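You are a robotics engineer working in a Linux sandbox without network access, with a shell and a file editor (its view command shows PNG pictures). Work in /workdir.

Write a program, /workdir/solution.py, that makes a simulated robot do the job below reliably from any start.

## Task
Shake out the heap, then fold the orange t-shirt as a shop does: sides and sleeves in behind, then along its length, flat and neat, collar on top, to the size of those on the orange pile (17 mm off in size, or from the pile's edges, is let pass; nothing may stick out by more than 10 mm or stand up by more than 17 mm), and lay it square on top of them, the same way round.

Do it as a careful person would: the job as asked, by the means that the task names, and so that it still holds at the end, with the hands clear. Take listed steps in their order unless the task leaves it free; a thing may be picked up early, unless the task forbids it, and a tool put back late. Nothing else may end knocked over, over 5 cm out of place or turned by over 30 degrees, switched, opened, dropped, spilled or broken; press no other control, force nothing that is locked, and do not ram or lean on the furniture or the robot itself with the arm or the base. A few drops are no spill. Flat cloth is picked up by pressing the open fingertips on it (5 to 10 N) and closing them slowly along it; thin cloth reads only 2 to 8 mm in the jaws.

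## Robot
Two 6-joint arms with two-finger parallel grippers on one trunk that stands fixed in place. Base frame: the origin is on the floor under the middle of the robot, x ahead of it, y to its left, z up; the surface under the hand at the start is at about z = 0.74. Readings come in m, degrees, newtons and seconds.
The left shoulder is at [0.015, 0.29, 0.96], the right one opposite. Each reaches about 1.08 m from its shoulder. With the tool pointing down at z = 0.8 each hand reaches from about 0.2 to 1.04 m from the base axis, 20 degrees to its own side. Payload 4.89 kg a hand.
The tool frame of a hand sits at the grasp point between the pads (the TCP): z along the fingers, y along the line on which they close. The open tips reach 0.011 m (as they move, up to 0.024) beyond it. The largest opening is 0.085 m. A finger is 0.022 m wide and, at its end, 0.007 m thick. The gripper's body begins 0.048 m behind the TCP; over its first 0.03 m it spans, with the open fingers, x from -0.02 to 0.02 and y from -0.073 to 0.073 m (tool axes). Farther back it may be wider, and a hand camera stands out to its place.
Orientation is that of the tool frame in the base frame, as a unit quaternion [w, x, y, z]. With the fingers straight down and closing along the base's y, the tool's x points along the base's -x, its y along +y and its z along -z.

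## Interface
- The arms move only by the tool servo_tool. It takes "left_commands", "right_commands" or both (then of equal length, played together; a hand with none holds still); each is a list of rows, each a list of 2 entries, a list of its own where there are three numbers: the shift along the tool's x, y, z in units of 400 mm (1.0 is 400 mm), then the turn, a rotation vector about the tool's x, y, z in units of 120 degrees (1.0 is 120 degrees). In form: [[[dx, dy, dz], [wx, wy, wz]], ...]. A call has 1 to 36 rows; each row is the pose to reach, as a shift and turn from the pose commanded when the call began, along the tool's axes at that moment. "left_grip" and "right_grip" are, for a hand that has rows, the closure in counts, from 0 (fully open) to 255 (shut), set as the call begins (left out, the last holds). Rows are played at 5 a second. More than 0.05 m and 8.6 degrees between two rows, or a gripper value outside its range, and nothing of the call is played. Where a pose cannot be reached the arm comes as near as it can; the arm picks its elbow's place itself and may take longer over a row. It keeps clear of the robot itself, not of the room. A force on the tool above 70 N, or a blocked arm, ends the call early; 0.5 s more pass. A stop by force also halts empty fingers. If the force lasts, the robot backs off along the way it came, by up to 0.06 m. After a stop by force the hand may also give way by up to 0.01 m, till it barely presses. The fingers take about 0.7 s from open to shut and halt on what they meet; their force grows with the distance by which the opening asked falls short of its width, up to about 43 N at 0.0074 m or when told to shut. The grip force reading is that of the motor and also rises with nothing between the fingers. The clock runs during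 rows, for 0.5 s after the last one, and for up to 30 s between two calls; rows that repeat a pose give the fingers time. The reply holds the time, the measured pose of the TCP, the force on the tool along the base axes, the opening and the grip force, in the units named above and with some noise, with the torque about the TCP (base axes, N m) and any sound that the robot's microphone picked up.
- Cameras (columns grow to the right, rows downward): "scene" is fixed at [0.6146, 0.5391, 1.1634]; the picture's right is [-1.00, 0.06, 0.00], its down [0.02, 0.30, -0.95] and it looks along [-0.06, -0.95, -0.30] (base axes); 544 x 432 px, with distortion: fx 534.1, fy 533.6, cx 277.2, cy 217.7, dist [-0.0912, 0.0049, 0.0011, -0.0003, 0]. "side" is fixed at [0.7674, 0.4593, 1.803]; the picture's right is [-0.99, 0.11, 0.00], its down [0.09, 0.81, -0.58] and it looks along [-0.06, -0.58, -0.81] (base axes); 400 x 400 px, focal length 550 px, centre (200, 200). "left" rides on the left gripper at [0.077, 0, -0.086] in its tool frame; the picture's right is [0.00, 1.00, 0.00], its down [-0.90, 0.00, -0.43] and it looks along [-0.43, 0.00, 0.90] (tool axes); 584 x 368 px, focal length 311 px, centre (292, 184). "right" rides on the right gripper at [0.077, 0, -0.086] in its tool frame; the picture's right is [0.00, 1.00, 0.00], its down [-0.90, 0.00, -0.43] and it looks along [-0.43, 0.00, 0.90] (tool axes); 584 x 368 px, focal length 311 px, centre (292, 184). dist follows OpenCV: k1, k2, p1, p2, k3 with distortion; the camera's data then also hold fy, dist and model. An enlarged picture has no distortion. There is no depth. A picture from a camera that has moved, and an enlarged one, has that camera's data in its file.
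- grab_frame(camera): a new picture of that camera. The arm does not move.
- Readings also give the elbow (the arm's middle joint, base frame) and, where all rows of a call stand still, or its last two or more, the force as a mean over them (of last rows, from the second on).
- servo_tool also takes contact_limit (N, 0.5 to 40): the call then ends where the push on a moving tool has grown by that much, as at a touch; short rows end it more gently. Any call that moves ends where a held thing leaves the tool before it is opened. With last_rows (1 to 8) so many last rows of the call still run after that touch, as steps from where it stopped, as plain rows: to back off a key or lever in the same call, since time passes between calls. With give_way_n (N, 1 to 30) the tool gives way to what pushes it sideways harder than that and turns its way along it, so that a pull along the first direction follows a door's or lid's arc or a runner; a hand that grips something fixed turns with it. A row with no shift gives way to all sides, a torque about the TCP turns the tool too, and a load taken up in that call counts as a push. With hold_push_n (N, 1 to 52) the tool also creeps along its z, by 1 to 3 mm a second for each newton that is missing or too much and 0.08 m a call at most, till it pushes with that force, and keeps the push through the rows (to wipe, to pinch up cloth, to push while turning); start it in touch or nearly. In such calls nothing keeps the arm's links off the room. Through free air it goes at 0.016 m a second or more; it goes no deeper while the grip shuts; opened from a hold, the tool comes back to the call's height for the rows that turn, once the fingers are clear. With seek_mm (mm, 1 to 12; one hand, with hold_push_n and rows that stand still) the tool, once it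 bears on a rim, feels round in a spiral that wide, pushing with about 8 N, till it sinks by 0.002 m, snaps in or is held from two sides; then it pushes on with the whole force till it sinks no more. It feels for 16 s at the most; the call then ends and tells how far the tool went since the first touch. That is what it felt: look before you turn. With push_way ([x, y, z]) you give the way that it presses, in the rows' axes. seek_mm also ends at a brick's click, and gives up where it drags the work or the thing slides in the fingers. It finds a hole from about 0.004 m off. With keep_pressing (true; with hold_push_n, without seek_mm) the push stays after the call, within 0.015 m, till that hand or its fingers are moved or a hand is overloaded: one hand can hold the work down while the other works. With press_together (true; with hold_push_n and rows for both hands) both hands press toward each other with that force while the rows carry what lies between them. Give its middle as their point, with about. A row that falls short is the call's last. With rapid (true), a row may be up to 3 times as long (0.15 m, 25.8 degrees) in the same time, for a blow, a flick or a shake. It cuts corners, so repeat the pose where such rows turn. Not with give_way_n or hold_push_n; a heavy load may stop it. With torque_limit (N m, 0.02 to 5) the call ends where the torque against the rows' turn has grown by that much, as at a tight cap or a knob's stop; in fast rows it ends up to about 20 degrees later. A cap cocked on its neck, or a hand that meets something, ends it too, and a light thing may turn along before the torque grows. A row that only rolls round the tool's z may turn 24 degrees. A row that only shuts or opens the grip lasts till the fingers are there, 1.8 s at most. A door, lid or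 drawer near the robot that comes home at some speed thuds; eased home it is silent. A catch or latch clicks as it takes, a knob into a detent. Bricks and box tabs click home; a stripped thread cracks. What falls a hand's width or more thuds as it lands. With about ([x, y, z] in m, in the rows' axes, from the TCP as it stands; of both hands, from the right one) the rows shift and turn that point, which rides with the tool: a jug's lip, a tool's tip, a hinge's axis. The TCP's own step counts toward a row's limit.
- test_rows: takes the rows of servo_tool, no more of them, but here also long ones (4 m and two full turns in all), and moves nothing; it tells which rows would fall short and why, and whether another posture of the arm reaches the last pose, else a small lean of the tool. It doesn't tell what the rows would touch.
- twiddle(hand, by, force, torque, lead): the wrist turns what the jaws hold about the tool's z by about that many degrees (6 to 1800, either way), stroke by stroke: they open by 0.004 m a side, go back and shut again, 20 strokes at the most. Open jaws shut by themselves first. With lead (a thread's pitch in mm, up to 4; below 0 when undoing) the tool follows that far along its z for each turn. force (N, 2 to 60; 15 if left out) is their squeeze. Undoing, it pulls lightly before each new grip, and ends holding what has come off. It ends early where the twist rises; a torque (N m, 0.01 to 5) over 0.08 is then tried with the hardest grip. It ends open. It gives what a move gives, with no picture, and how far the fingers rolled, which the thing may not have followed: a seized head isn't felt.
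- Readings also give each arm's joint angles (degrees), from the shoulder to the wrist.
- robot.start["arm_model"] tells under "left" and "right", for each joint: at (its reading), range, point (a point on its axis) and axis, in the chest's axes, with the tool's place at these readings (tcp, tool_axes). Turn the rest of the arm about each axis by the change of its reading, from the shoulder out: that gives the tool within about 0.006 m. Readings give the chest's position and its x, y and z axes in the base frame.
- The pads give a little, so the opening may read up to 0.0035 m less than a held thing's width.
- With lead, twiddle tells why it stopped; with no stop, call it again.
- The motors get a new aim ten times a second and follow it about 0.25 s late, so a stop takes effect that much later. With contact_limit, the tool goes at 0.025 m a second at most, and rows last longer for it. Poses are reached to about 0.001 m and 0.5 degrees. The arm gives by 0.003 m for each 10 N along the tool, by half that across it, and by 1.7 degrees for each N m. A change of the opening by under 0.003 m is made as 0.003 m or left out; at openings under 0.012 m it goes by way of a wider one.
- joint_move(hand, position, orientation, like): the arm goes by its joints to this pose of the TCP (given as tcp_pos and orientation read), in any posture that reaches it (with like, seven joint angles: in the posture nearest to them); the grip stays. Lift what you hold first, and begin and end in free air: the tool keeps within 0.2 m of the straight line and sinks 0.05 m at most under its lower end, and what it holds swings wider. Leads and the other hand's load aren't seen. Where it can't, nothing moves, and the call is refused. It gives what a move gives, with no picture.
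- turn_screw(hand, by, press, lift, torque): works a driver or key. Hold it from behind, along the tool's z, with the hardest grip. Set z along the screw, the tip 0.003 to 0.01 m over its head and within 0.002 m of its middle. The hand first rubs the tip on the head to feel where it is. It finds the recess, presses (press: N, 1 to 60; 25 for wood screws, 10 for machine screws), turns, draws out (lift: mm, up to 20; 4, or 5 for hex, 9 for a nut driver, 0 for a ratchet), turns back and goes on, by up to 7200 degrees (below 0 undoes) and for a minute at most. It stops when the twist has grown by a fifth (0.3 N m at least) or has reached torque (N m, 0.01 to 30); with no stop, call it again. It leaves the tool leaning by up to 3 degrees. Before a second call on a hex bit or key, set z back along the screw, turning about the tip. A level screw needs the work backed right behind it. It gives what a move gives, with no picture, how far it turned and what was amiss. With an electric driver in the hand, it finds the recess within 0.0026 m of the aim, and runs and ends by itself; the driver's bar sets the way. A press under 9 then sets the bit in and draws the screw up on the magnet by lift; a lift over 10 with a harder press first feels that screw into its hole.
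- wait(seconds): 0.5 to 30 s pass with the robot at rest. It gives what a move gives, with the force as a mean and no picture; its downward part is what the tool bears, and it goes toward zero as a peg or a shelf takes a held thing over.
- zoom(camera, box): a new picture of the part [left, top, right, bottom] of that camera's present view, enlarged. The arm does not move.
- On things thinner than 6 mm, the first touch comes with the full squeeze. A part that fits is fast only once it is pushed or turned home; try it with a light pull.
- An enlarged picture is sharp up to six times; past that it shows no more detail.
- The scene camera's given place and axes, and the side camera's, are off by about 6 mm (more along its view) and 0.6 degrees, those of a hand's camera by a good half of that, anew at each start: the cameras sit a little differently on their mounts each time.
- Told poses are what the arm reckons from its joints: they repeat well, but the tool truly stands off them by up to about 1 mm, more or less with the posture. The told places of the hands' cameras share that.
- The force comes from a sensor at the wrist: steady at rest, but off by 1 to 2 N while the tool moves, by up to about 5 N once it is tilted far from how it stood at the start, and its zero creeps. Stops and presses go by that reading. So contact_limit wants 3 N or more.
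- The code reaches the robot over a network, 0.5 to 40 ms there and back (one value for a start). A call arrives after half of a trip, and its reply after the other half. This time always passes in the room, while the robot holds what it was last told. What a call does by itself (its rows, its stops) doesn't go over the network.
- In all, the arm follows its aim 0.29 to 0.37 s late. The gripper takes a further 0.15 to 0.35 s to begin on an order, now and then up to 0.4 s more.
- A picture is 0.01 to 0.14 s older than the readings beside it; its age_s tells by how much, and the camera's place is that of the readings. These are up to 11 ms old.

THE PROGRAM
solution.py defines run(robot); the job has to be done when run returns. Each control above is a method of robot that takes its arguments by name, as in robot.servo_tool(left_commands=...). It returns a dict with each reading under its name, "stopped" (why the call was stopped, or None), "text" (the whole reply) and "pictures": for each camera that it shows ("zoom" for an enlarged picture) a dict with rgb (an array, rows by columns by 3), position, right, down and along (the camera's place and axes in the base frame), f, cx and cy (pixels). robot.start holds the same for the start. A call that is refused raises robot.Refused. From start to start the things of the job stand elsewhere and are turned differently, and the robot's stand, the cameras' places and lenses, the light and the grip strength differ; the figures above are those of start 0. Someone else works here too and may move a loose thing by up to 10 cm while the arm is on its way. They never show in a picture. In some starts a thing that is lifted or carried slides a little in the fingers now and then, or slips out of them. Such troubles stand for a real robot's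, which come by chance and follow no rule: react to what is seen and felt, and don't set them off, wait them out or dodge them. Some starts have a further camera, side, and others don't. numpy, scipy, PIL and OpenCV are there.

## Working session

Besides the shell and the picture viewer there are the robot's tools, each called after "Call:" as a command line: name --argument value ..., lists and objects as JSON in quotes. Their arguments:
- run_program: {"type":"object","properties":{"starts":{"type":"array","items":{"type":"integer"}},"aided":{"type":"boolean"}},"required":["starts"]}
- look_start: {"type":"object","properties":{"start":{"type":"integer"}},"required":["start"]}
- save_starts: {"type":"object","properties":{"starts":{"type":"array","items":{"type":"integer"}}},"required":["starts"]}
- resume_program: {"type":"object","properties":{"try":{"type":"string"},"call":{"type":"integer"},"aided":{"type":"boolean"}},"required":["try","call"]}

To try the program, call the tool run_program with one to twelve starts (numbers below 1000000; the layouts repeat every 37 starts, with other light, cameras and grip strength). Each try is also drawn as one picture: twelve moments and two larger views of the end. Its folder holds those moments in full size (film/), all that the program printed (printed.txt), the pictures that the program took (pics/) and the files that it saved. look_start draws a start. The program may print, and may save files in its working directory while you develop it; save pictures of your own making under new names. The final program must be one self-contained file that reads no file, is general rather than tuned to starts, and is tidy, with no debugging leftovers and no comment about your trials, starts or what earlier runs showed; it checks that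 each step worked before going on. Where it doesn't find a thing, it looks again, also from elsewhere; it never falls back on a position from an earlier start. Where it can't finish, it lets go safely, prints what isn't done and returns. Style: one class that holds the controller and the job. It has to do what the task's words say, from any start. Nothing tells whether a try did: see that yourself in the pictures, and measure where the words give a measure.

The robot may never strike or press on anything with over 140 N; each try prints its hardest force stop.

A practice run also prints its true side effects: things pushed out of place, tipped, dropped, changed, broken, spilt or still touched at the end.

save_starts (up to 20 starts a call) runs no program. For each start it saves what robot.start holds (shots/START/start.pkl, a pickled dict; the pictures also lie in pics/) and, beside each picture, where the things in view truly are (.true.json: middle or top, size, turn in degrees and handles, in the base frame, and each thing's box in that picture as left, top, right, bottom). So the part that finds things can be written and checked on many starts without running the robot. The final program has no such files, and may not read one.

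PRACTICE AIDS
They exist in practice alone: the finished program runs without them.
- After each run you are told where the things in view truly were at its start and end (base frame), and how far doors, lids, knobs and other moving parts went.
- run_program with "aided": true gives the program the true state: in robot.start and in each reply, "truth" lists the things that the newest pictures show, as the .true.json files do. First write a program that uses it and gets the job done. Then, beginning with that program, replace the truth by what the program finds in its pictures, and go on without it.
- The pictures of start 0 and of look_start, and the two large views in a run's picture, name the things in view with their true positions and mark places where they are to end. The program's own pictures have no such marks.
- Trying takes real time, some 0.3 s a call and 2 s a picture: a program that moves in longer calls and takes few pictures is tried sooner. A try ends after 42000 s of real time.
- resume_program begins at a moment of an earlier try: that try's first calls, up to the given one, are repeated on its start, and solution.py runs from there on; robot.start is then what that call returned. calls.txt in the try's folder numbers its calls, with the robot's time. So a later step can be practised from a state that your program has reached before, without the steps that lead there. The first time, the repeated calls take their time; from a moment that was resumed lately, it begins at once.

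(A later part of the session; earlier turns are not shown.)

```bash
cd /workdir && sed -n 470,1000p src/main.py
```

```text
        if match.max() > 0.4 and np.abs(shift).max() < 0.023:
            effect = (height - level) * np.array([[0, -1, 0], [1, 0, 0]]) @ (views[0][1] - views[1][1])
            level_axes = views[1][1][:2].T
            self.camera_turn[hand] = level_axes @ np.linalg.solve(effect @ level_axes, -shift)

    def heights(self, hand, place, level, half):
        """Points round a place, the height of the surface at each and how orange it is there."""
        points, pictures = self.grid(place, half, 0.0015), []
        for offset in ((-0.09, 0.0), (-0.05, 0.09), (0.0, 0.0)):
            picture = self.view(hand, place + offset, level + 0.36, lean=16.0)
            pictures.append(self.close_up(hand, picture, points.reshape(-1, 2), level))
        levels = np.arange(max(-0.004, level - 0.05), level + 0.05, 0.001)
        layers, scores = [self.brightness(picture) for picture in pictures], []
        for height in levels:
            details = []
            for picture, layer in zip(pictures, layers):
                patch = np.nan_to_num(self.sample(picture, layer, points, height), nan=layer.mean())
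                detail = gaussian_filter(patch, 0.5) - gaussian_filter(patch, 2)
                details.append(detail / np.sqrt(gaussian_filter(detail ** 2, 2) + 1e-5))
            scores.append(gaussian_filter(sum(a * b for a, b in itertools.combinations(details, 2)), 2.5))
        surface = median_filter(levels[np.argmax(scores, 0)], 7)
        return points, surface, self.sample(pictures[-1], self.orange(pictures[-1]), points, level)

    def still_there(self, hand, place, thing):
        """Whether the cloth round a place under the hand lies as it did when it was looked at."""
        picture, points = self.picture(hand), self.grid(place, 0.024, 0.004)
        seen = self.sample(picture, self.orange(picture), points, thing['height']) > 0
        ring = thing['outline'].astype(np.float32)
        depth = np.array([cv2.pointPolygonTest(ring, tuple(point), True) for point in points.reshape(-1, 2)])
        seen = seen.ravel()
        return np.mean(((depth > 0.008) & ~seen) | ((depth < -0.012) & seen)) < 0.2

    def find_wall(self, picture, limit):
        """The y of the side wall: the faint straight line at its foot, to the right of the limit."""
        xs, ys = np.arange(0.36, 0.68, 0.004), np.arange(limit - 0.36, limit + 0.04, 0.002)
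        points = np.stack(np.meshgrid(xs, ys, indexing='ij'), -1)
        patch = self.sample(picture, self.brightness(picture), points, 0.0)
        patch[self.sample(picture, self.orange(picture), points, 0.0) > -0.1] = np.nan
        groove = gaussian_filter1d(patch, 6, axis=1, truncate=2) - gaussian_filter1d(patch, 1.5, axis=1)
        depth = np.percentile(np.nan_to_num(groove), 35, axis=0) * (ys < limit)
        return ys[depth.argmax()] + 0.008 if depth.max() > 0.006 else limit - 0.01

    # ------------------------------------------------------------------ reading outlines

    def box(self, thing, toward):
        """The thing's rectangle, squared to its long sides, with its way nearest to toward."""
        outline = thing['outline']
        centre, _, turn = cv2.minAreaRect(outline.astype(np.float32))
        way = max((self.heading(turn + 90 * quarter) for quarter in range(4)), key=lambda way: way @ toward)
        along, aside = (outline - centre) @ way, (outline - centre) @ self.across(way)
        inner = np.abs(along) < along.max() - 0.035
        sides = [self.line_through(outline[inner & (aside * side > 0)]) for side in (1, -1)]
        way = self.unit(sum(direction * np.sign(direction @ way) for _, direction in sides))
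        axes = np.array([way, self.across(way)])
        low, high = (outline @ axes.T).min(0), (outline @ axes.T).max(0)
        return {**thing, 'centre': (low + high) / 2 @ axes, 'way': way, 'length': high[0] - low[0],
                'width': high[1] - low[1], 'body width': (sides[0][0] - sides[1][0]) @ axes[1]}

    @staticmethod
    def looks_folded(thing):
        size = sorted(cv2.minAreaRect(thing['outline'].astype(np.float32))[1])
        return 0.14 < size[0] and size[1] < 0.3 and thing['area'] > 0.83 * size[0] * size[1]

    def is_shirt(self, thing):
        """Whether a thing is, or holds, the loose shirt and is not just the pile."""
        return not (self.looks_folded(thing) and thing['area'] < 1.35 * self.pile['area']
                    and np.linalg.norm(thing['middle'] - self.pile['middle']) < 0.15)

    def corners(self, outline):
        """The outline's corners, each with the direction into the cloth and its sharpness in degrees."""
        back, ahead = np.roll(outline, 8, 0) - outline, np.roll(outline, -8, 0) - outline
        turn = np.array([self.angle(leaving, -coming) for coming, leaving in zip(back, ahead)])
        peaks = np.flatnonzero((turn == maximum_filter1d(turn, 17, mode='wrap')) & (turn > 30))
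        return [(outline[i], self.unit(self.unit(back[i]) + self.unit(ahead[i])), turn[i]) for i in peaks]

    def find_hem(self, outline):
        """The hem with the sides that rise square from it, and the way up the shirt; or None."""
        count, side = len(outline), 85
        first, span = np.meshgrid(np.arange(count), np.arange(135, 200, 2), indexing='ij')
        start, end = outline[first], outline[(first + span) % count]
        width = np.linalg.norm(end - start, axis=2) + 1e-9
        rise = (end - start)[..., ::-1] * [-1, 1] / width[..., None] * side * SPACING
        misfit = (np.linalg.norm(outline[(first - side) % count] - start - rise, axis=2)
                  + np.linalg.norm(outline[(first + span + side) % count] - end - rise, axis=2)
                  + np.abs(width - SHIRT_WIDTH) + 0.5 * (span * SPACING - width))
        best = np.unravel_index(misfit.argmin(), misfit.shape)
        if misfit[best] > 0.12:
            return None
        first, last = first[best], first[best] + span[best]
        hem, *sides = (self.line_through(outline[np.arange(*stretch) % count]) for stretch in (
            (first + 10, last - 10), (first - side, first - 12), (last + 12, last + side)))
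        ends = [self.crossing(hem, side) for side in sides]
        up = self.across(self.unit(ends[1] - ends[0]))
        return {'ends': ends, 'middle': (ends[0] + ends[1]) / 2, 'up': up, 'misfit': misfit[best]}

    def neck(self, outline, hem):
        """The place between the collar's two points."""
        aside, rise = (outline - hem['middle']) @ self.across(hem['up']), (outline - hem['middle']) @ hem['up']
        middle = np.mean([np.percentile(aside[np.abs(rise - 0.2) < 0.02], share) for share in (20, 80)])
        return np.mean([outline[np.argmax(rise * ((aside - middle) * side > 0.025))] for side in (1, -1)], 0)

    # ------------------------------------------------------------------ finding the things

    def survey(self):
        """Find the pile, the wall beside it and the loose shirt."""
        for place in ((0.46, -0.3), (0.6, -0.3), (0.36, -0.33), (0.5, -0.1), (0.5, 0.1)):
            picture = self.view('right', np.array(place), 0.61, lean=16.0)
            for thing in self.things(picture, 0.02):
                if self.looks_folded(thing) and thing['print area'] > 1e-3 and self.pile is None:
                    self.pile = thing
                    self.wall = self.find_wall(picture, thing['outline'][:, 1].min())
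                elif thing['area'] < 0.2 and not self.seen_near(thing, self.pile and self.pile['middle']):
                    self.shirt_place = thing['middle']
            if self.pile and self.seen_near(self.pile, self.shirt_place):
                self.shirt_place = None
            if self.pile and self.shirt_place is not None:
                break
        else:
            raise RuntimeError('the pile or the loose shirt is not to be seen')
        self.calibrate('right', self.pile['middle'], 0.42, 0.03)
        self.pile['top'] = float(np.median(self.heights('right', self.pile['middle'], 0.045, 0.05)[1]))
        self.measure_pile()

    def measure_pile(self):
        """Find where the pile's top shirt lies and which way its collar points."""
        top = self.pile['top']
        for height in (top + 0.36, 0.6):
            pile = self.look('right', self.pile['middle'], height, top - 0.008,
                             lambda thing: self.looks_folded(thing) or not self.seen_near(thing, self.shirt_place))
            if pile and self.looks_folded(pile):
                break
        else:
            raise RuntimeError('the pile is not to be seen')
        _, size, turn = cv2.minAreaRect(pile['outline'].astype(np.float32))
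        box = self.box(pile, self.heading(turn + 90 * (size[1] > size[0])))
        collar = box['way'] * np.sign((box['centre'] - pile['print'].mean(0)) @ box['way'])
        self.pile = {**self.box(pile, collar), 'top': top}
        self.work = np.array([WORK_X, np.clip(pile['outline'][:, 1].max() + 0.28, 0.04, 0.25)])

    @staticmethod
    def seen_near(thing, place):
        return place is not None and np.linalg.norm(thing['middle'] - place) < 0.1

    def look_at_shirt(self, height=0.58, level=0.004):
        """Look at the loose shirt where it was left, or else wherever it has got to."""
        for place in (self.shirt_place, self.work, np.array([0.68, -0.2]), self.pile['middle']):
            hand = 'left' if place[1] > -0.02 else 'right'
            shirt = self.look(hand, place, height, level, self.is_shirt)
            if shirt and self.camera_turn[hand] is None:
                self.calibrate(hand, shirt['middle'], 0.5, level)
                shirt = self.look(hand, place, height, level, self.is_shirt)
            if shirt:
                self.shirt_place = (shirt['outline'].min(0) + shirt['outline'].max(0)) / 2
                return shirt
            height = 0.58
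        raise RuntimeError('the loose shirt is not to be seen')

    # ------------------------------------------------------------------ opening the shirt

    def abreast(self, pinches, stations, half=None):
        """Two tracks from the pinches through stations of (middle, height, way that the pair faces)."""
        gap = pinches[0][:2] - pinches[1][:2]
        facing = -self.across(self.unit(gap))
        tracks = [[pinch] for pinch in pinches]
        for track, side in zip(tracks, (1, -1)):
            for middle, height, way, *spread in stations:
                place = middle + side * self.across(way) * (spread[0] if spread else np.linalg.norm(gap) / 2)
                track.append(np.array([*place, height, track[0][3] + self.angle(way, facing), *track[0][4:]]))
        return tracks

    def shake(self):
        """Jerk the hanging shirt down and up twice."""
        rows = [self.here(up=by) for by in (-0.07, -0.07, 0.0, 0.0, -0.07, -0.07, 0.0, 0.0, 0.0)]
        return self.play(rows, rapid=True) and len(self.holding()) == 2

    def put_down(self):
        """After a mishap, trail whatever is still held over the free place and let go of it."""
        if self.holding():
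            ahead, here = np.array([1.0, 0.0]), self.here()
            way = [{hand: self.leaned(hand, [*(self.work + along * ahead + side * self.across(ahead)),
                                             height, here[hand][3], 0, 0])
                    for hand, side in zip(HANDS, (0.15, -0.15))} for along, height in ((0.14, 0.36), (-0.17, 0.015))]
            for waypoint in [self.here(up=0.08)] + way:
                self.move(waypoint) or self.move(waypoint)
            self.shirt_place = self.work
        self.let_go()

    def shake_out(self, shirt, choice):
        """Take the shirt by two far corners, stretch and shake it, and trail it down toward the robot."""
        ahead = np.array([1.0, 0.0])
        pairs = sorted(itertools.combinations(self.corners(shirt['outline']), 2), key=lambda pair: -(
            min(np.linalg.norm(pair[0][0] - pair[1][0]), 0.5) + 2e-4 * sum(min(end[2], 85) for end in pair)))
        for pair in pairs[choice % len(pairs):][:4]:
            pair = sorted(pair, key=lambda corner: -corner[0][1])
            pinches = [self.end_pinch(hand, corner, inward) for hand, (corner, inward, _) in zip(HANDS, pair)]
            middle, gap = (pinches[0][:2] + pinches[1][:2]) / 2, pinches[0][:2] - pinches[1][:2]
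            start, wide = max(np.linalg.norm(gap) / 2, 0.12), max(np.linalg.norm(gap) / 2, 0.215)
            way, room = self.plan(*self.abreast(pinches, [
                (middle + 0.15 * (self.work - middle), 0.15, -self.across(self.unit(gap)), start),
                (self.work + 0.12 * ahead, 0.42, ahead, start), (self.work + 0.12 * ahead, 0.42, ahead, wide),
                (self.work + 0.2 * ahead, 0.35, ahead, wide), (self.work - 0.19 * ahead, 0.015, ahead, wide)]))
            if room > 0.005:
                break
        else:
            return
        if not self.pinch(way[0], 0.045, shirt, hover=0.15):
            return
        if self.carry(*way[1:3]):
            self.move(way[3], contact_limit=5)
            slack = {hand: (pose - way[3][hand]) * [0, 1, 0, 0, 0, 0] for hand, pose in self.here().items()}
            if (len(self.holding()) == 2 and self.shake()
                    and self.carry(*({hand: poses[hand] + slack[hand] for hand in HANDS} for poses in way[4:]))):
                self.shaken, self.shirt_place = True, self.work - 0.03 * ahead
                return self.let_go()
        self.put_down()

    def end_pinch(self, hand, corner, inward):
        """A pinch of a corner, across it unless the hand has to lean too far for that."""
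        options = []
        for turn in (0, 30, -30, 60, -60, 90):
            pose = self.pose(corner + 0.019 * inward, 0.003, self.heading(self.angle(inward) + turn))
            leaned = self.leaned(hand, pose, self.heading(pose[3]))
            room = self.arm(hand, leaned)[0]
            options.append((min(room['reach'], room['wall'] - 0.01) < 0.018,
                            np.linalg.norm(leaned[4:]) + 0.25 * abs(turn), turn, pose))
        return min(options)[-1]

    hem_drop = 0.02

    def hem_pinch(self, shirt, end, inward, up):
        return self.pose(self.rim(shirt['outline'], end + 0.017 * up, -inward) + 0.012 * inward, 0.003, inward)

    @staticmethod
    def face_up(shirt, hem):
        """Whether the shirt's body shows its front: the print's letters lie below its emblem."""
        if shirt['print area'] < 2e-4:
            return False
        lowest = np.percentile((shirt['print'] - hem['middle']) @ hem['up'], 2)
        return 0.12 < lowest < min(0.26, (shirt['emblem'] - hem['middle']) @ hem['up'] - 0.05)

    def hang_by_hem(self, shirt, hem):
        """Lift the shirt by its hem's ends and trail it down on its front, if it can be collar nearest."""
        up, along = hem['up'], self.unit(hem['ends'][1] - hem['ends'][0])
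        front = up if self.face_up(shirt, hem) else -up
        pinches = [self.hem_pinch(shirt, end, side * along, up) for end, side in zip(hem['ends'], (1, -1))]
        pinches.sort(key=lambda pinch: -pinch[:2] @ self.across(front))
        for turn in (0, 90, -90):
            way = self.heading(turn)
            if abs(self.angle(way, front)) > 125:
                continue
            poses, room = self.plan(*self.abreast(pinches, [
                (hem['middle'] + 0.05 * up, 0.14, front), (self.work - 0.14 * way, 0.47, way),
                (self.work - 0.25 * way, 0.465, way), (self.work + 0.2 * way, self.hem_drop, way)]))
            if room > 0.005:
                break
        else:
            return False
        if self.pinch(poses[0], 0.042, shirt):
            if self.carry(*poses[1:3]) and self.shake() and self.carry(*poses[3:]):
                self.shirt_place = self.work
                self.let_go()
            else:
                self.put_down()
        return True

    def lies_flat(self, shirt, hem):
        """Whether the shirt lies wide open on its front at the free place, its collar toward the robot."""
        neck = self.neck(shirt['outline'], hem)
        return (hem['misfit'] < 0.06 and shirt['print area'] < 1e-4
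                and abs(np.linalg.norm(neck - hem['middle']) - SHIRT_LENGTH) < 0.02
                and abs(self.angle(-hem['up'])) < 15 and abs(self.angle(neck - hem['middle'], hem['up'])) < 7
                and np.linalg.norm((neck + hem['middle']) / 2 - self.work) < 0.07)

    def open_out(self):
        """Shake the shirt out and lay it flat on its front. Gives its view and its hem."""
        shakes = hangs = 0
        for _ in range(12):
            shirt = self.look_at_shirt(0.58 if self.shaken else 0.48)
            hem = self.find_hem(shirt['outline']) if self.shaken else None
            if hem and self.lies_flat(shirt, hem):
                return shirt, hem
            if hem and hangs < 4 and self.hang_by_hem(shirt, hem):
                hangs += 1
            else:
                self.shake_out(shirt, shakes // 2)
                shakes, hangs = shakes + 1, 0
        raise RuntimeError('the shirt does not come to lie flat')

    # ------------------------------------------------------------------ folding

    def fold(self, shirt, tracks, opening):
        """Pinch and turn over a part of the shirt. None if it is not picked up, False if it is lost."""
        way, room = self.plan(*tracks)
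        if room < 0.005:
            return False
        if not self.pinch(way[0], opening, shirt):
            return None
        done = self.carry(*way[1:], rest=1)
        self.let_go()
        return done

    def fold_side(self, shirt, crease, up, out, bite):
        """Fold a side and its sleeve in over the line that runs up the shirt from crease."""
        outline = shirt['outline']
        rise, reach = (outline - crease) @ up, (outline - crease) @ out
        hem = self.rim(outline, crease + up * (rise[reach > 0.02].min() + 0.027), out)
        sleeve = outline[np.argmax((reach + 0.25 * rise) * (rise > 0.2))]
        tracks = []
        for place, arch, drop in ((hem - bite * out, 0.025, 0.012), (sleeve - bite * out, 0.055, 0.018)):
            way = 2 * ((place - crease) @ out - 0.0075)
            tracks.append([self.pose(place - share * way * out,
                                     np.interp(share, (0, 0.3, 0.65, 1), (0.003, arch, arch, drop)),
                                     out, -20 * min(1.0, share / 0.7) * out) for share in np.linspace(0, 1, 13)])
        return self.fold(shirt, tracks, 0.042)

    def side_edge(self, shirt, crease, up, out):
        """The line of a folded side, and how far the cloth strays from it."""
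        rise, reach = ((shirt['outline'] - crease) @ way for way in (up, out))
        edge = shirt['outline'][(rise > 0.03) & (rise < SHIRT_LENGTH - 0.06) & (reach > -0.07)]
        point, direction = self.line_through(edge)
        direction *= np.sign(direction @ up)
        start = point + direction * ((crease - point) @ direction)
        return start, direction, np.abs((edge - point) @ self.across(direction)).max()

    def fold_sides(self, shirt, hem):
        """Fold both sides in to the pile's width. Gives the strip, or None if it went wrong."""
        width = self.pile['body width'] - 0.004
        up = self.unit(self.neck(shirt['outline'], hem) - hem['middle'])
        out = -self.across(up)
        crease = hem['middle'] + out * width / 2
        for _ in range(2):
            for bite in (0.012, 0.015, 0.018):
                folded = self.fold_side(shirt, crease, up, out, bite)
                shirt = self.look_at_shirt()
                if folded is not None:
                    break
            if not folded:
                return None
            edge, direction, stray = self.side_edge(shirt, crease, up, out)
            if stray > 0.015 or abs((edge - crease) @ out) > 0.025 or abs(self.angle(direction, up)) > 6:
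                return None
            up, out = direction, -self.across(direction) * np.sign(self.across(direction) @ out)
            crease = edge + out * width
        strip = self.box(shirt, up)
        return strip if abs(strip['body width'] - width) < 0.015 else None

    def fold_in_half(self, strip):
        """Turn the collar half over onto the hem half. Gives the bundle, or None if it went wrong."""
        for bite in (0.018, 0.022, 0.026):
            up, tracks = strip['way'], []
            crease = strip['centre'] + up * (strip['length'] / 2 - self.pile['length'] - 0.021)
            for side in (1, -1):
                line = crease + side * self.across(up) * (strip['body width'] / 2 - 0.018)
                radius = (self.rim(strip['outline'], line, up) - line) @ up - bite - 0.011
                tracks.append([self.pose(line + up * (0.011 + radius * np.cos(turn)),
                                         0.003 + 0.004 * turn + 0.75 * radius * np.sin(turn), up, -3 * turn * up)
                               for turn in np.linspace(0, np.pi, 19)])
            folded = self.fold(strip, tracks, 0.046)
            if folded is not None:
                break
            strip = self.box(self.look_at_shirt(), up)
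        if not folded:
            return None
        self.shirt_place = crease - up * self.pile['length'] / 2
        bundle = self.box(self.look_at_shirt(0.42, 0.015), -up)
        return bundle if self.fits(bundle) else None

    def fits(self, bundle):
        return (abs(bundle['length'] - self.pile['length']) < 0.03 and bundle['print area'] > 5e-4
                and abs(bundle['width'] - self.pile['width']) < 0.03)

    # ------------------------------------------------------------------ onto the pile

    def lay_on_pile(self, bundle):
        """Hang the bundle from its fold and trail it down onto the pile, collar end first."""
        way, pile, base = bundle['way'], self.pile, bundle['height'] - 0.015
        lean = self.across(way)
        pinches = [self.pose(self.rim(bundle['outline'], bundle['centre'] + side * lean * 0.072, -way)
                             + 0.008 * way, base + 0.008, way, tilt * lean) for side, tilt in ((1, 24), (-1, 14))]
        middle = (pinches[0][:2] + pinches[1][:2]) / 2
        end = pile['centre'] - pile['way'] * (pile['length'] / 2 - 0.022)
        stations = [(middle + 0.05 * way, base + 0.1, way), (middle + 0.1 * way, pile['top'] + 0.26, way)]
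        stations += [(end + along * pile['way'], pile['top'] + height, pile['way'])
                     for along, height in ((0.228, 0.26), (0.13, 0.145), (0.03, 0.05), (0.0, 0.034))]
        poses, room = self.plan(*self.abreast(pinches, stations))
        if room < 0:
            raise RuntimeError('the pile is out of reach')
        if not self.pinch(poses[0], 0.05, bundle):
            return False
        if not (self.carry(*poses[1:4], speed=0.035, rest=3) and self.carry(*poses[4:], speed=0.025, rest=1)):
            self.put_down()
            return False
        self.move(self.here(up=-0.02), contact_limit=3)
        self.let_go()
        return True

    # ------------------------------------------------------------------ the job

    def job(self):
        self.survey()
        for _ in range(1):
            strip = self.fold_sides(*self.open_out())
            bundle = strip and self.fold_in_half(strip)
            if bundle:
                self.measure_pile()
                if self.lay_on_pile(bundle):
                    return
        raise RuntimeError('the shirt is not folded neatly')

    def run(self):
        try:
            self.job()
        except (RuntimeError, self.robot.Refused) as trouble:
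            print(f'Not done: {trouble}.')


def run(robot):
    ShirtFolder(robot).run()
```

```bash
cd /workdir && cat src/devtail.py src/x1.py src/x2.py; echo ------; cat dev/ends2.py; echo -----; cat dev/ends.py; echo ----; cat dev/off.py; echo ----; cat dev/ed.py; ls runs/012_start3 runs/012_start3/*/ | head -80
```

```text
# ======================================================================== development harness
import os, re, sys, time, pickle, inspect, traceback
_LOG = open('log.txt', 'a')
def log(*a): print(*a, file=_LOG, flush=True)
START = int((re.search(r'start(\d+)', os.getcwd()) or [0, -1])[1])
def brief(v):
    if isinstance(v, dict): return {k: brief(x) for k, x in v.items() if k not in ('outline', 'print', 'rgb')}
    if isinstance(v, (list, tuple)): return [brief(x) for x in v] if len(v) < 5 else '...'
    if isinstance(v, np.ndarray): return v.round(4).tolist() if v.size < 10 else '...'
    return round(float(v), 4) if isinstance(v, (float, np.floating)) else v
class Spy:
    def __init__(s, robot): s.r = robot; s.n = 0; s.k = 0; s.t0 = time.time(); s.start = robot.start; s.Refused = robot.Refused; s.truth = None
    def where(s): return '>'.join(f.function for f in inspect.stack(0)[2:12][::-1] if f.function not in ('play', 'move', 'wrapped', 'run', 'job', 'picture', '<genexpr>', '<module>', '_run_code', '_run_module_code', 'run_path', '_run_module_as_main'))[-60:]
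    def servo_tool(s, **a):
        r = s.r.servo_tool(**a); s.k += 1
        log('#%d [%s] t=%.1f real=%.0f' % (s.k, s.where(), r['time_s'], time.time() - s.t0), *['%s %s o%.4f F%s' % (h[0], np.round(r[h + '_tcp_pos'], 3).tolist(), r[h + '_opening'], r[h + '_ft_force']) for h in HANDS], 'STOP ' + r['stopped'] if r['stopped'] else '')
        return r
    def seen(s, r):
        s.k += 1
        if r.get('truth'): s.truth = r['truth']
        return r
    def grab_frame(s, **a): return s.seen(s.r.grab_frame(**a))
    def zoom(s, **a): return s.seen(s.r.zoom(**a))
    def wait(s, **a): return s.seen(s.r.wait(**a))
class Dev(ShirtFolder):
    def __init__(s, robot): super().__init__(Spy(robot)); s.n = 0; s.last_pic = None
    def save(s, name, **data):
        s.n += 1; f = '%02d_%s' % (s.n, name)
        pickle.dump(dict(data, truth=s.robot.truth, call=s.robot.k, pile=s.pile, work=s.work, wall=s.wall, turn=dict(s.camera_turn)), open(f + '.pkl', 'wb'))
        T = [t for t in s.robot.truth or [] if t['name'] == 'orange t-shirt']
        log('saved', f, 'call', s.robot.k, [(t['own_corners'], t['neck'], t['lies_open'], t['top_z']) for t in T])
    def picture(s, hand, box=None):
        s.last_pic = super().picture(hand, box); return s.last_pic
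    def look(s, *a):
        t = super().look(*a); s.save('look_' + inspect.stack(0)[2].function.replace('wrapped', inspect.stack(0)[3].function).replace('_', ''), pic=s.last_pic, thing=t); return t
    def find_wall(s, picture, limit):
        s.save('wall', pic=picture, limit=limit); return super().find_wall(picture, limit)
    def still_there(s, hand, place, thing):
        ok = super().still_there(hand, place, thing); s.save('hover', pic=s.last_pic, place=place, thing=thing, ok=ok)
        if not ok: log('NOT THERE', hand, place)
        return ok
    def heights(s, *a):
        r = super().heights(*a); s.save('heights', pic=s.last_pic, result=r); return r
    def snap(s, cam):
        try: p = s.robot.grab_frame(camera=cam)['pictures'][cam]
        except Exception: return
        s.n += 1; cv2.imwrite('%02d_%s.png' % (s.n, cam), p['rgb'][:, :, ::-1]); s.save('snap')
def _trace(name):
    f = getattr(Dev, name)
    def wrapped(s, *a, **k):
        r = f(s, *a, **k); log('=', name, brief(r[1]) if name == 'plan' else brief(r)); return r
    setattr(Dev, name, wrapped)
for _n in ('plan', 'find_wall', 'find_hem', 'lies_flat', 'side_edge', 'box', 'pinch', 'fold', 'fits', 'lay_on_pile', 'fold_sides'):
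    if hasattr(Dev, _n): _trace(_n)
def run(robot):
    s = Dev(robot); s.run(); log('pile', brief(s.pile), brief(s.camera_turn))
    if s.pile:
        s.look('right', s.pile['middle'], s.pile['top'] + 0.38, s.pile['top'] + 0.01, lambda t: True); s.snap('scene')
        s.heights('right', s.pile['centre'], s.pile['top'] + 0.015, 0.14)
VAR = {3: ('side', 0.012), 4: ('side', 0.03), 16: ('side', 0.012), 26: ('side', 0.03), 30: ('diag', 0.02), 32: ('diag', 0.02)}.get(START, ('side', 0.02))
class X(Dev):
    hem_drop = VAR[1]
    def hem_pinch(s, shirt, end, inward, up):
        if VAR[0] == 'side': return super().hem_pinch(shirt, end, inward, up)
        d = s.unit(inward + up)
        return s.pose(s.rim(shirt['outline'], end, -d) + 0.02 * d, 0.003, d)
    def let_go(s, *a):
        lay = any(f.function == 'lay_on_pile' for f in inspect.stack(0))
        if lay: s.snap('scene')
        super().let_go(*a)
        if lay: s.snap('scene')
    def fold_in_half(s, strip):
        s.heights('left', strip['centre'] + 0.12 * strip['way'], 0.02, 0.12)
        b = super().fold_in_half(strip)
        if b: s.heights('left', b['centre'], 0.025, 0.14)
        return b
def run(robot):
    s = X(robot); s.run(); log('pile', brief(s.pile), brief(s.camera_turn))
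    if s.pile and np.linalg.norm(np.array([t for t in s.robot.truth if t['name'] == 'orange t-shirt'][0]['centre'][:2]) - s.pile['centre']) < 0.1:
        P = s.pile
        s.look('right', P['middle'], P['top'] + 0.38, P['top'] + 0.02, lambda t: True); s.snap('scene')
        pts, H, _ = s.heights('right', P['centre'], P['top'] + 0.02, 0.14)
        own = (pts - P['centre']) @ np.array([P['way'], s.across(P['way'])]).T
        H = np.where((np.abs(own[..., 0]) < 0.09) & (np.abs(own[..., 1]) < 0.075), median_filter(H, 9), 0)
        for _ in range(4):
            i = np.unravel_index(H.argmax(), H.shape); p, h = pts[i], H[i]
            H = np.where(np.linalg.norm(pts - p, axis=2) < 0.05, 0, H)
            pose = s.leaned('right', s.pose(p, h + 0.02)); log('pat', own[i].round(3), h)
            s.travel({'right': pose + [0, 0, 0.02, 0, 0, 0]}, 0.012)
            s.move({'right': pose - [0, 0, 0.03, 0, 0, 0]}, speed=0.015, rest=3, hold_push_n=12)
            s.move({'right': pose + [0, 0, 0.02, 0, 0, 0]}, speed=0.02)
        s.heights('right', P['centre'], P['top'] + 0.02, 0.14); s.snap('scene')
------
import sys; sys.path.insert(0,'/workdir/dev')
from off import *
import os
from scipy.interpolate import RegularGridInterpolator as RG
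def hmap(d,c,w,lo,half=0.15):
    pts,surf=d['result'][:2]; A=np.array([w,S.across(w)]); g=S.grid((0,0),half,0.001); W=g@A+c
    H=RG((pts[:,0,0],pts[0,:,1]),surf,bounds_error=False,fill_value=0)(W)
    hm=cv2.applyColorMap(np.clip((H-lo)/0.05*255,0,255).astype(np.uint8),cv2.COLORMAP_TURBO)
    inner=(np.abs(g[...,0])<0.085)&(np.abs(g[...,1])<0.075); med=np.median(H[inner])
    cv2.rectangle(hm,(150-94,150-114),(150+94,150+114),(255,255,255),1)
    cv2.putText(hm,'med %.0f p98 %.0f true %.0f'%(*(1000*np.percentile(H[inner]-lo,[50,98])),1000*(tr(d)[0]['top_z']-(0.782 if lo>0.01 else 0.74)) if tr(d) else 0),(4,14),0,0.5,(255,255,255))
    return hm,W,med
if __name__=='__main__':
  cols=[]
  for r in sorted(sum((glob.glob('/workdir/runs/'+g) for g in sys.argv[1].split(',')),[])):
    fs=sorted(glob.glob(r+'/*heights.pkl'))
    if len(fs)<4: continue
    col=[]
    d=load(fs[2]); col.append(hmap(d,d['result'][0].mean((0,1)),np.array([1.,0]),0)[0])
    for f in fs[3:]:
        d=load(f); P=d['pile']; T=sorted(tr(d,'folded orange t-shirt'),key=lambda t:-t['centre'][2])
        c,w=np.array(T[0]['centre'][:2]),S.heading(T[0]['yaw']+90)
        hm,W,med=hmap(d,c,w,P['top']+0.004); col.append(hm)
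    px=(S.pixels(d['pic'],W,med-0.01)-0.5).astype(np.float32); im=cv2.remap(np.ascontiguousarray(d['pic']['rgb'][:,:,::-1]),px,None,cv2.INTER_LINEAR)
    cv2.rectangle(im,(150-94,150-114),(150+94,150+114),(255,255,255),1); cv2.putText(im,os.path.basename(r),(4,14),0,0.5,(0,255,0))
    sc=cv2.imread(sorted(glob.glob(r+'/*scene.png'))[-1]); sp=pickle.load(open(sorted(glob.glob(r+'/*snap.pkl'))[-1],'rb')); b=tr(sp)[0]['box']; cx,cy=(b[0]+b[2])//2,(b[1]+b[3])//2
    sc=cv2.resize(cv2.getRectSubPix(sc,(180,100),(cx,cy)),(301,167),interpolation=cv2.INTER_CUBIC)
    cols.append(np.vstack(col+[im,sc]))
  cv2.imwrite('/tmp/a.png',np.hstack(cols))
-----
import sys; sys.path.insert(0,'/workdir/dev')
from off import *
import os
from scipy.interpolate import RegularGridInterpolator as RG
ims=[];ims2=[]
for r in sorted(sum((glob.glob('/workdir/runs/'+g) for g in sys.argv[1].split(',')),[])):
    fs=sorted(glob.glob(r+'/*heights.pkl'))
    if len(fs)<2: continue
    d=load(fs[-1]); pts,surf,orange=d['result'][:3]; P=d['pile']
    T=sorted(tr(d,'folded orange t-shirt'),key=lambda t:-t['centre'][2])
    c,w=(np.array(T[0]['centre'][:2]),S.heading(T[0]['yaw']+90)) if T else (P['centre'],P['way']); A=np.array([w,S.across(w)])
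    g=S.grid((0,0),0.15,0.001); W=g@A+c
    H=RG((pts[:,0,0],pts[0,:,1]),surf,bounds_error=False,fill_value=0)(W)
    px=(S.pixels(d['pic'],W,0.055)-0.5).astype(np.float32); im=cv2.remap(np.ascontiguousarray(d['pic']['rgb'][:,:,::-1]),px,None,cv2.INTER_LINEAR)
    hm=cv2.applyColorMap(np.clip((H-0.03)/0.06*255,0,255).astype(np.uint8),cv2.COLORMAP_TURBO)
    inner=(np.abs(g[...,0])<0.085)&(np.abs(g[...,1])<0.075)
    for k in (im,hm): cv2.rectangle(k,(150-94,150-114),(150+94,150+114),(255,255,255),1)
    cv2.putText(im,os.path.basename(r),(4,14),0,0.5,(0,255,0)); cv2.putText(hm,'med %.0f p98 %.0f max %.0f top %.0f'%(*(1000*np.percentile(H[inner],[50,98,100])),P['top']*1000),(4,14),0,0.5,(255,255,255))
    ims.append(im); ims2.append(hm); print(r[-14:],'pile err',((P['centre']-c)@A.T).round(4),round(S.angle(P['way'],w),1),'top',P['top'],[t['top_z'] for t in tr(d)])
sheet(ims+ims2,len(ims))
----
"""Helpers to run src/main.py's perception on stored pictures."""
import sys, pickle, glob, json, numpy as np, cv2, importlib.util
spec = importlib.util.spec_from_file_location('main', '/workdir/src/main.py'); M = importlib.util.module_from_spec(spec); spec.loader.exec_module(M)
class R: start = {}; Refused = Exception
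def new(): return M.ShirtFolder(R)
def conv(p):
    if 'axes' in p: return p
    return {'rgb': p['rgb'], 'place': np.array(p['position'], float), 'axes': np.array([p['right'], p['down'], p['along']], float), 'f': p['f'], 'centre': np.array([p['cx'], p['cy']])}
def load(f):
    d = pickle.load(open(f, 'rb')); d['pic'] = conv(d['pic']); return d
S = new()
class View:
    def __init__(s, pic, c, half=0.33, res=0.001, h=0.004):
        s.c, s.half, s.res = np.array(c[:2], float), half, res
        g = S.grid(s.c, half, res)
        px = (S.pixels(pic, g, h) - 0.5).astype(np.float32)
        s.im = cv2.remap(np.ascontiguousarray(pic['rgb'][:, :, ::-1]), px, None, cv2.INTER_LINEAR)
    def q(s, p): return tuple(int(round(v)) for v in ((np.array(p[:2]) - s.c + s.half) / s.res)[::-1])
    def line(s, pts, col=(0, 255, 0), closed=False): cv2.polylines(s.im, [np.array([s.q(p) for p in pts])], closed, col, 1); return s
    def dot(s, p, col=(255, 255, 0), t=None):
        cv2.circle(s.im, s.q(p), 3, col, -1)
        if t is not None: cv2.putText(s.im, str(t), tuple(np.add(s.q(p), 4).tolist()), 0, 0.45, col)
        return s
    def text(s, t, row=0): cv2.putText(s.im, str(t), (4, 16 + 18 * row), 0, 0.55, (0, 255, 0), 1, cv2.LINE_AA); return s
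    def rect(s, b, col=(255, 0, 0)):
        w, a = b['way'], S.across(b['way'])
        return s.line([b['centre'] + i * w * b['length'] / 2 + j * a * b['width'] / 2 for i, j in ((1, 1), (1, -1), (-1, -1), (-1, 1))], col, True)
def sheet(ims, cols, out='/tmp/a.png', h=None):
    ims = [i.im if isinstance(i, View) else i for i in ims]
    h = h or ims[0].shape[0]
    ims = [cv2.resize(i, (int(i.shape[1] * h / i.shape[0]), h), interpolation=cv2.INTER_AREA) for i in ims]
    rows = [np.hstack(ims[i:i + cols]) for i in range(0, len(ims), cols)]
    w = max(r.shape[1] for r in rows)
    cv2.imwrite(out, np.vstack([np.pad(r, ((0, 0), (0, w - r.shape[1]), (0, 0))) for r in rows]))
def tr(d, name='orange t-shirt'): return [t for t in d['truth'] or [] if t['name'] == name]
----
"""Tiny editing helpers: from ed import *; sub(...); rep(...); done()"""
F='/workdir/src/main.py'; T=[open(F).read()]
def sub(a,b,new):
    s=T[0]; assert s.count(a)==1,(a,s.count(a)); i=s.index(a); j=s.index(b,i+1); T[0]=s[:i]+new+s[j:]
def rep(a,b):
    assert T[0].count(a)==1,(a,T[0].count(a)); T[0]=T[0].replace(a,b)
def done(): open(F,'w').write(T[0])
runs/012_start3:
01_wall.pkl
02_heights.pkl
03_look_survey.pkl
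04_look_openout.pkl
05_hover.pkl
06_hover.pkl
07_look_openout.pkl
08_look_openout.pkl
09_hover.pkl
10_hover.pkl
11_look_openout.pkl
12_hover.pkl
13_hover.pkl
14_look_foldsides.pkl
15_hover.pkl
16_hover.pkl
17_look_foldsides.pkl
18_heights.pkl
19_hover.pkl
20_hover.pkl
21_look_foldinhalf.pkl
22_heights.pkl
23_look_job.pkl
24_hover.pkl
25_hover.pkl
26_scene.png
27_snap.pkl
28_scene.png
29_snap.pkl
30_look_<module>.pkl
31_scene.png
32_snap.pkl
33_heights.pkl
34_heights.pkl
35_scene.png
36_snap.pkl
calls.txt
film
film.png
log.txt
pics
printed.txt
solution.py

runs/012_start3/film/:
00_0s.png
01_20s.png
02_41s.png
03_59s.png
04_77s.png
05_96s.png
06_112s.png
07_132s.png
08_159s.png
09_187s.png
10_205s.png
11_226s.png

runs/012_start3/pics/:
000_left.json
000_left.png
000_right.json
000_right.png
000_scene.json
000_scene.png
000_side.json
000_side.png
002_right.json
002_right.png
005_right.json
005_right.png
006_zoom.json
006_zoom.png
008_right.json
008_right.png
009_zoom.json
009_zoom.png
012_right.json
012_right.png
```

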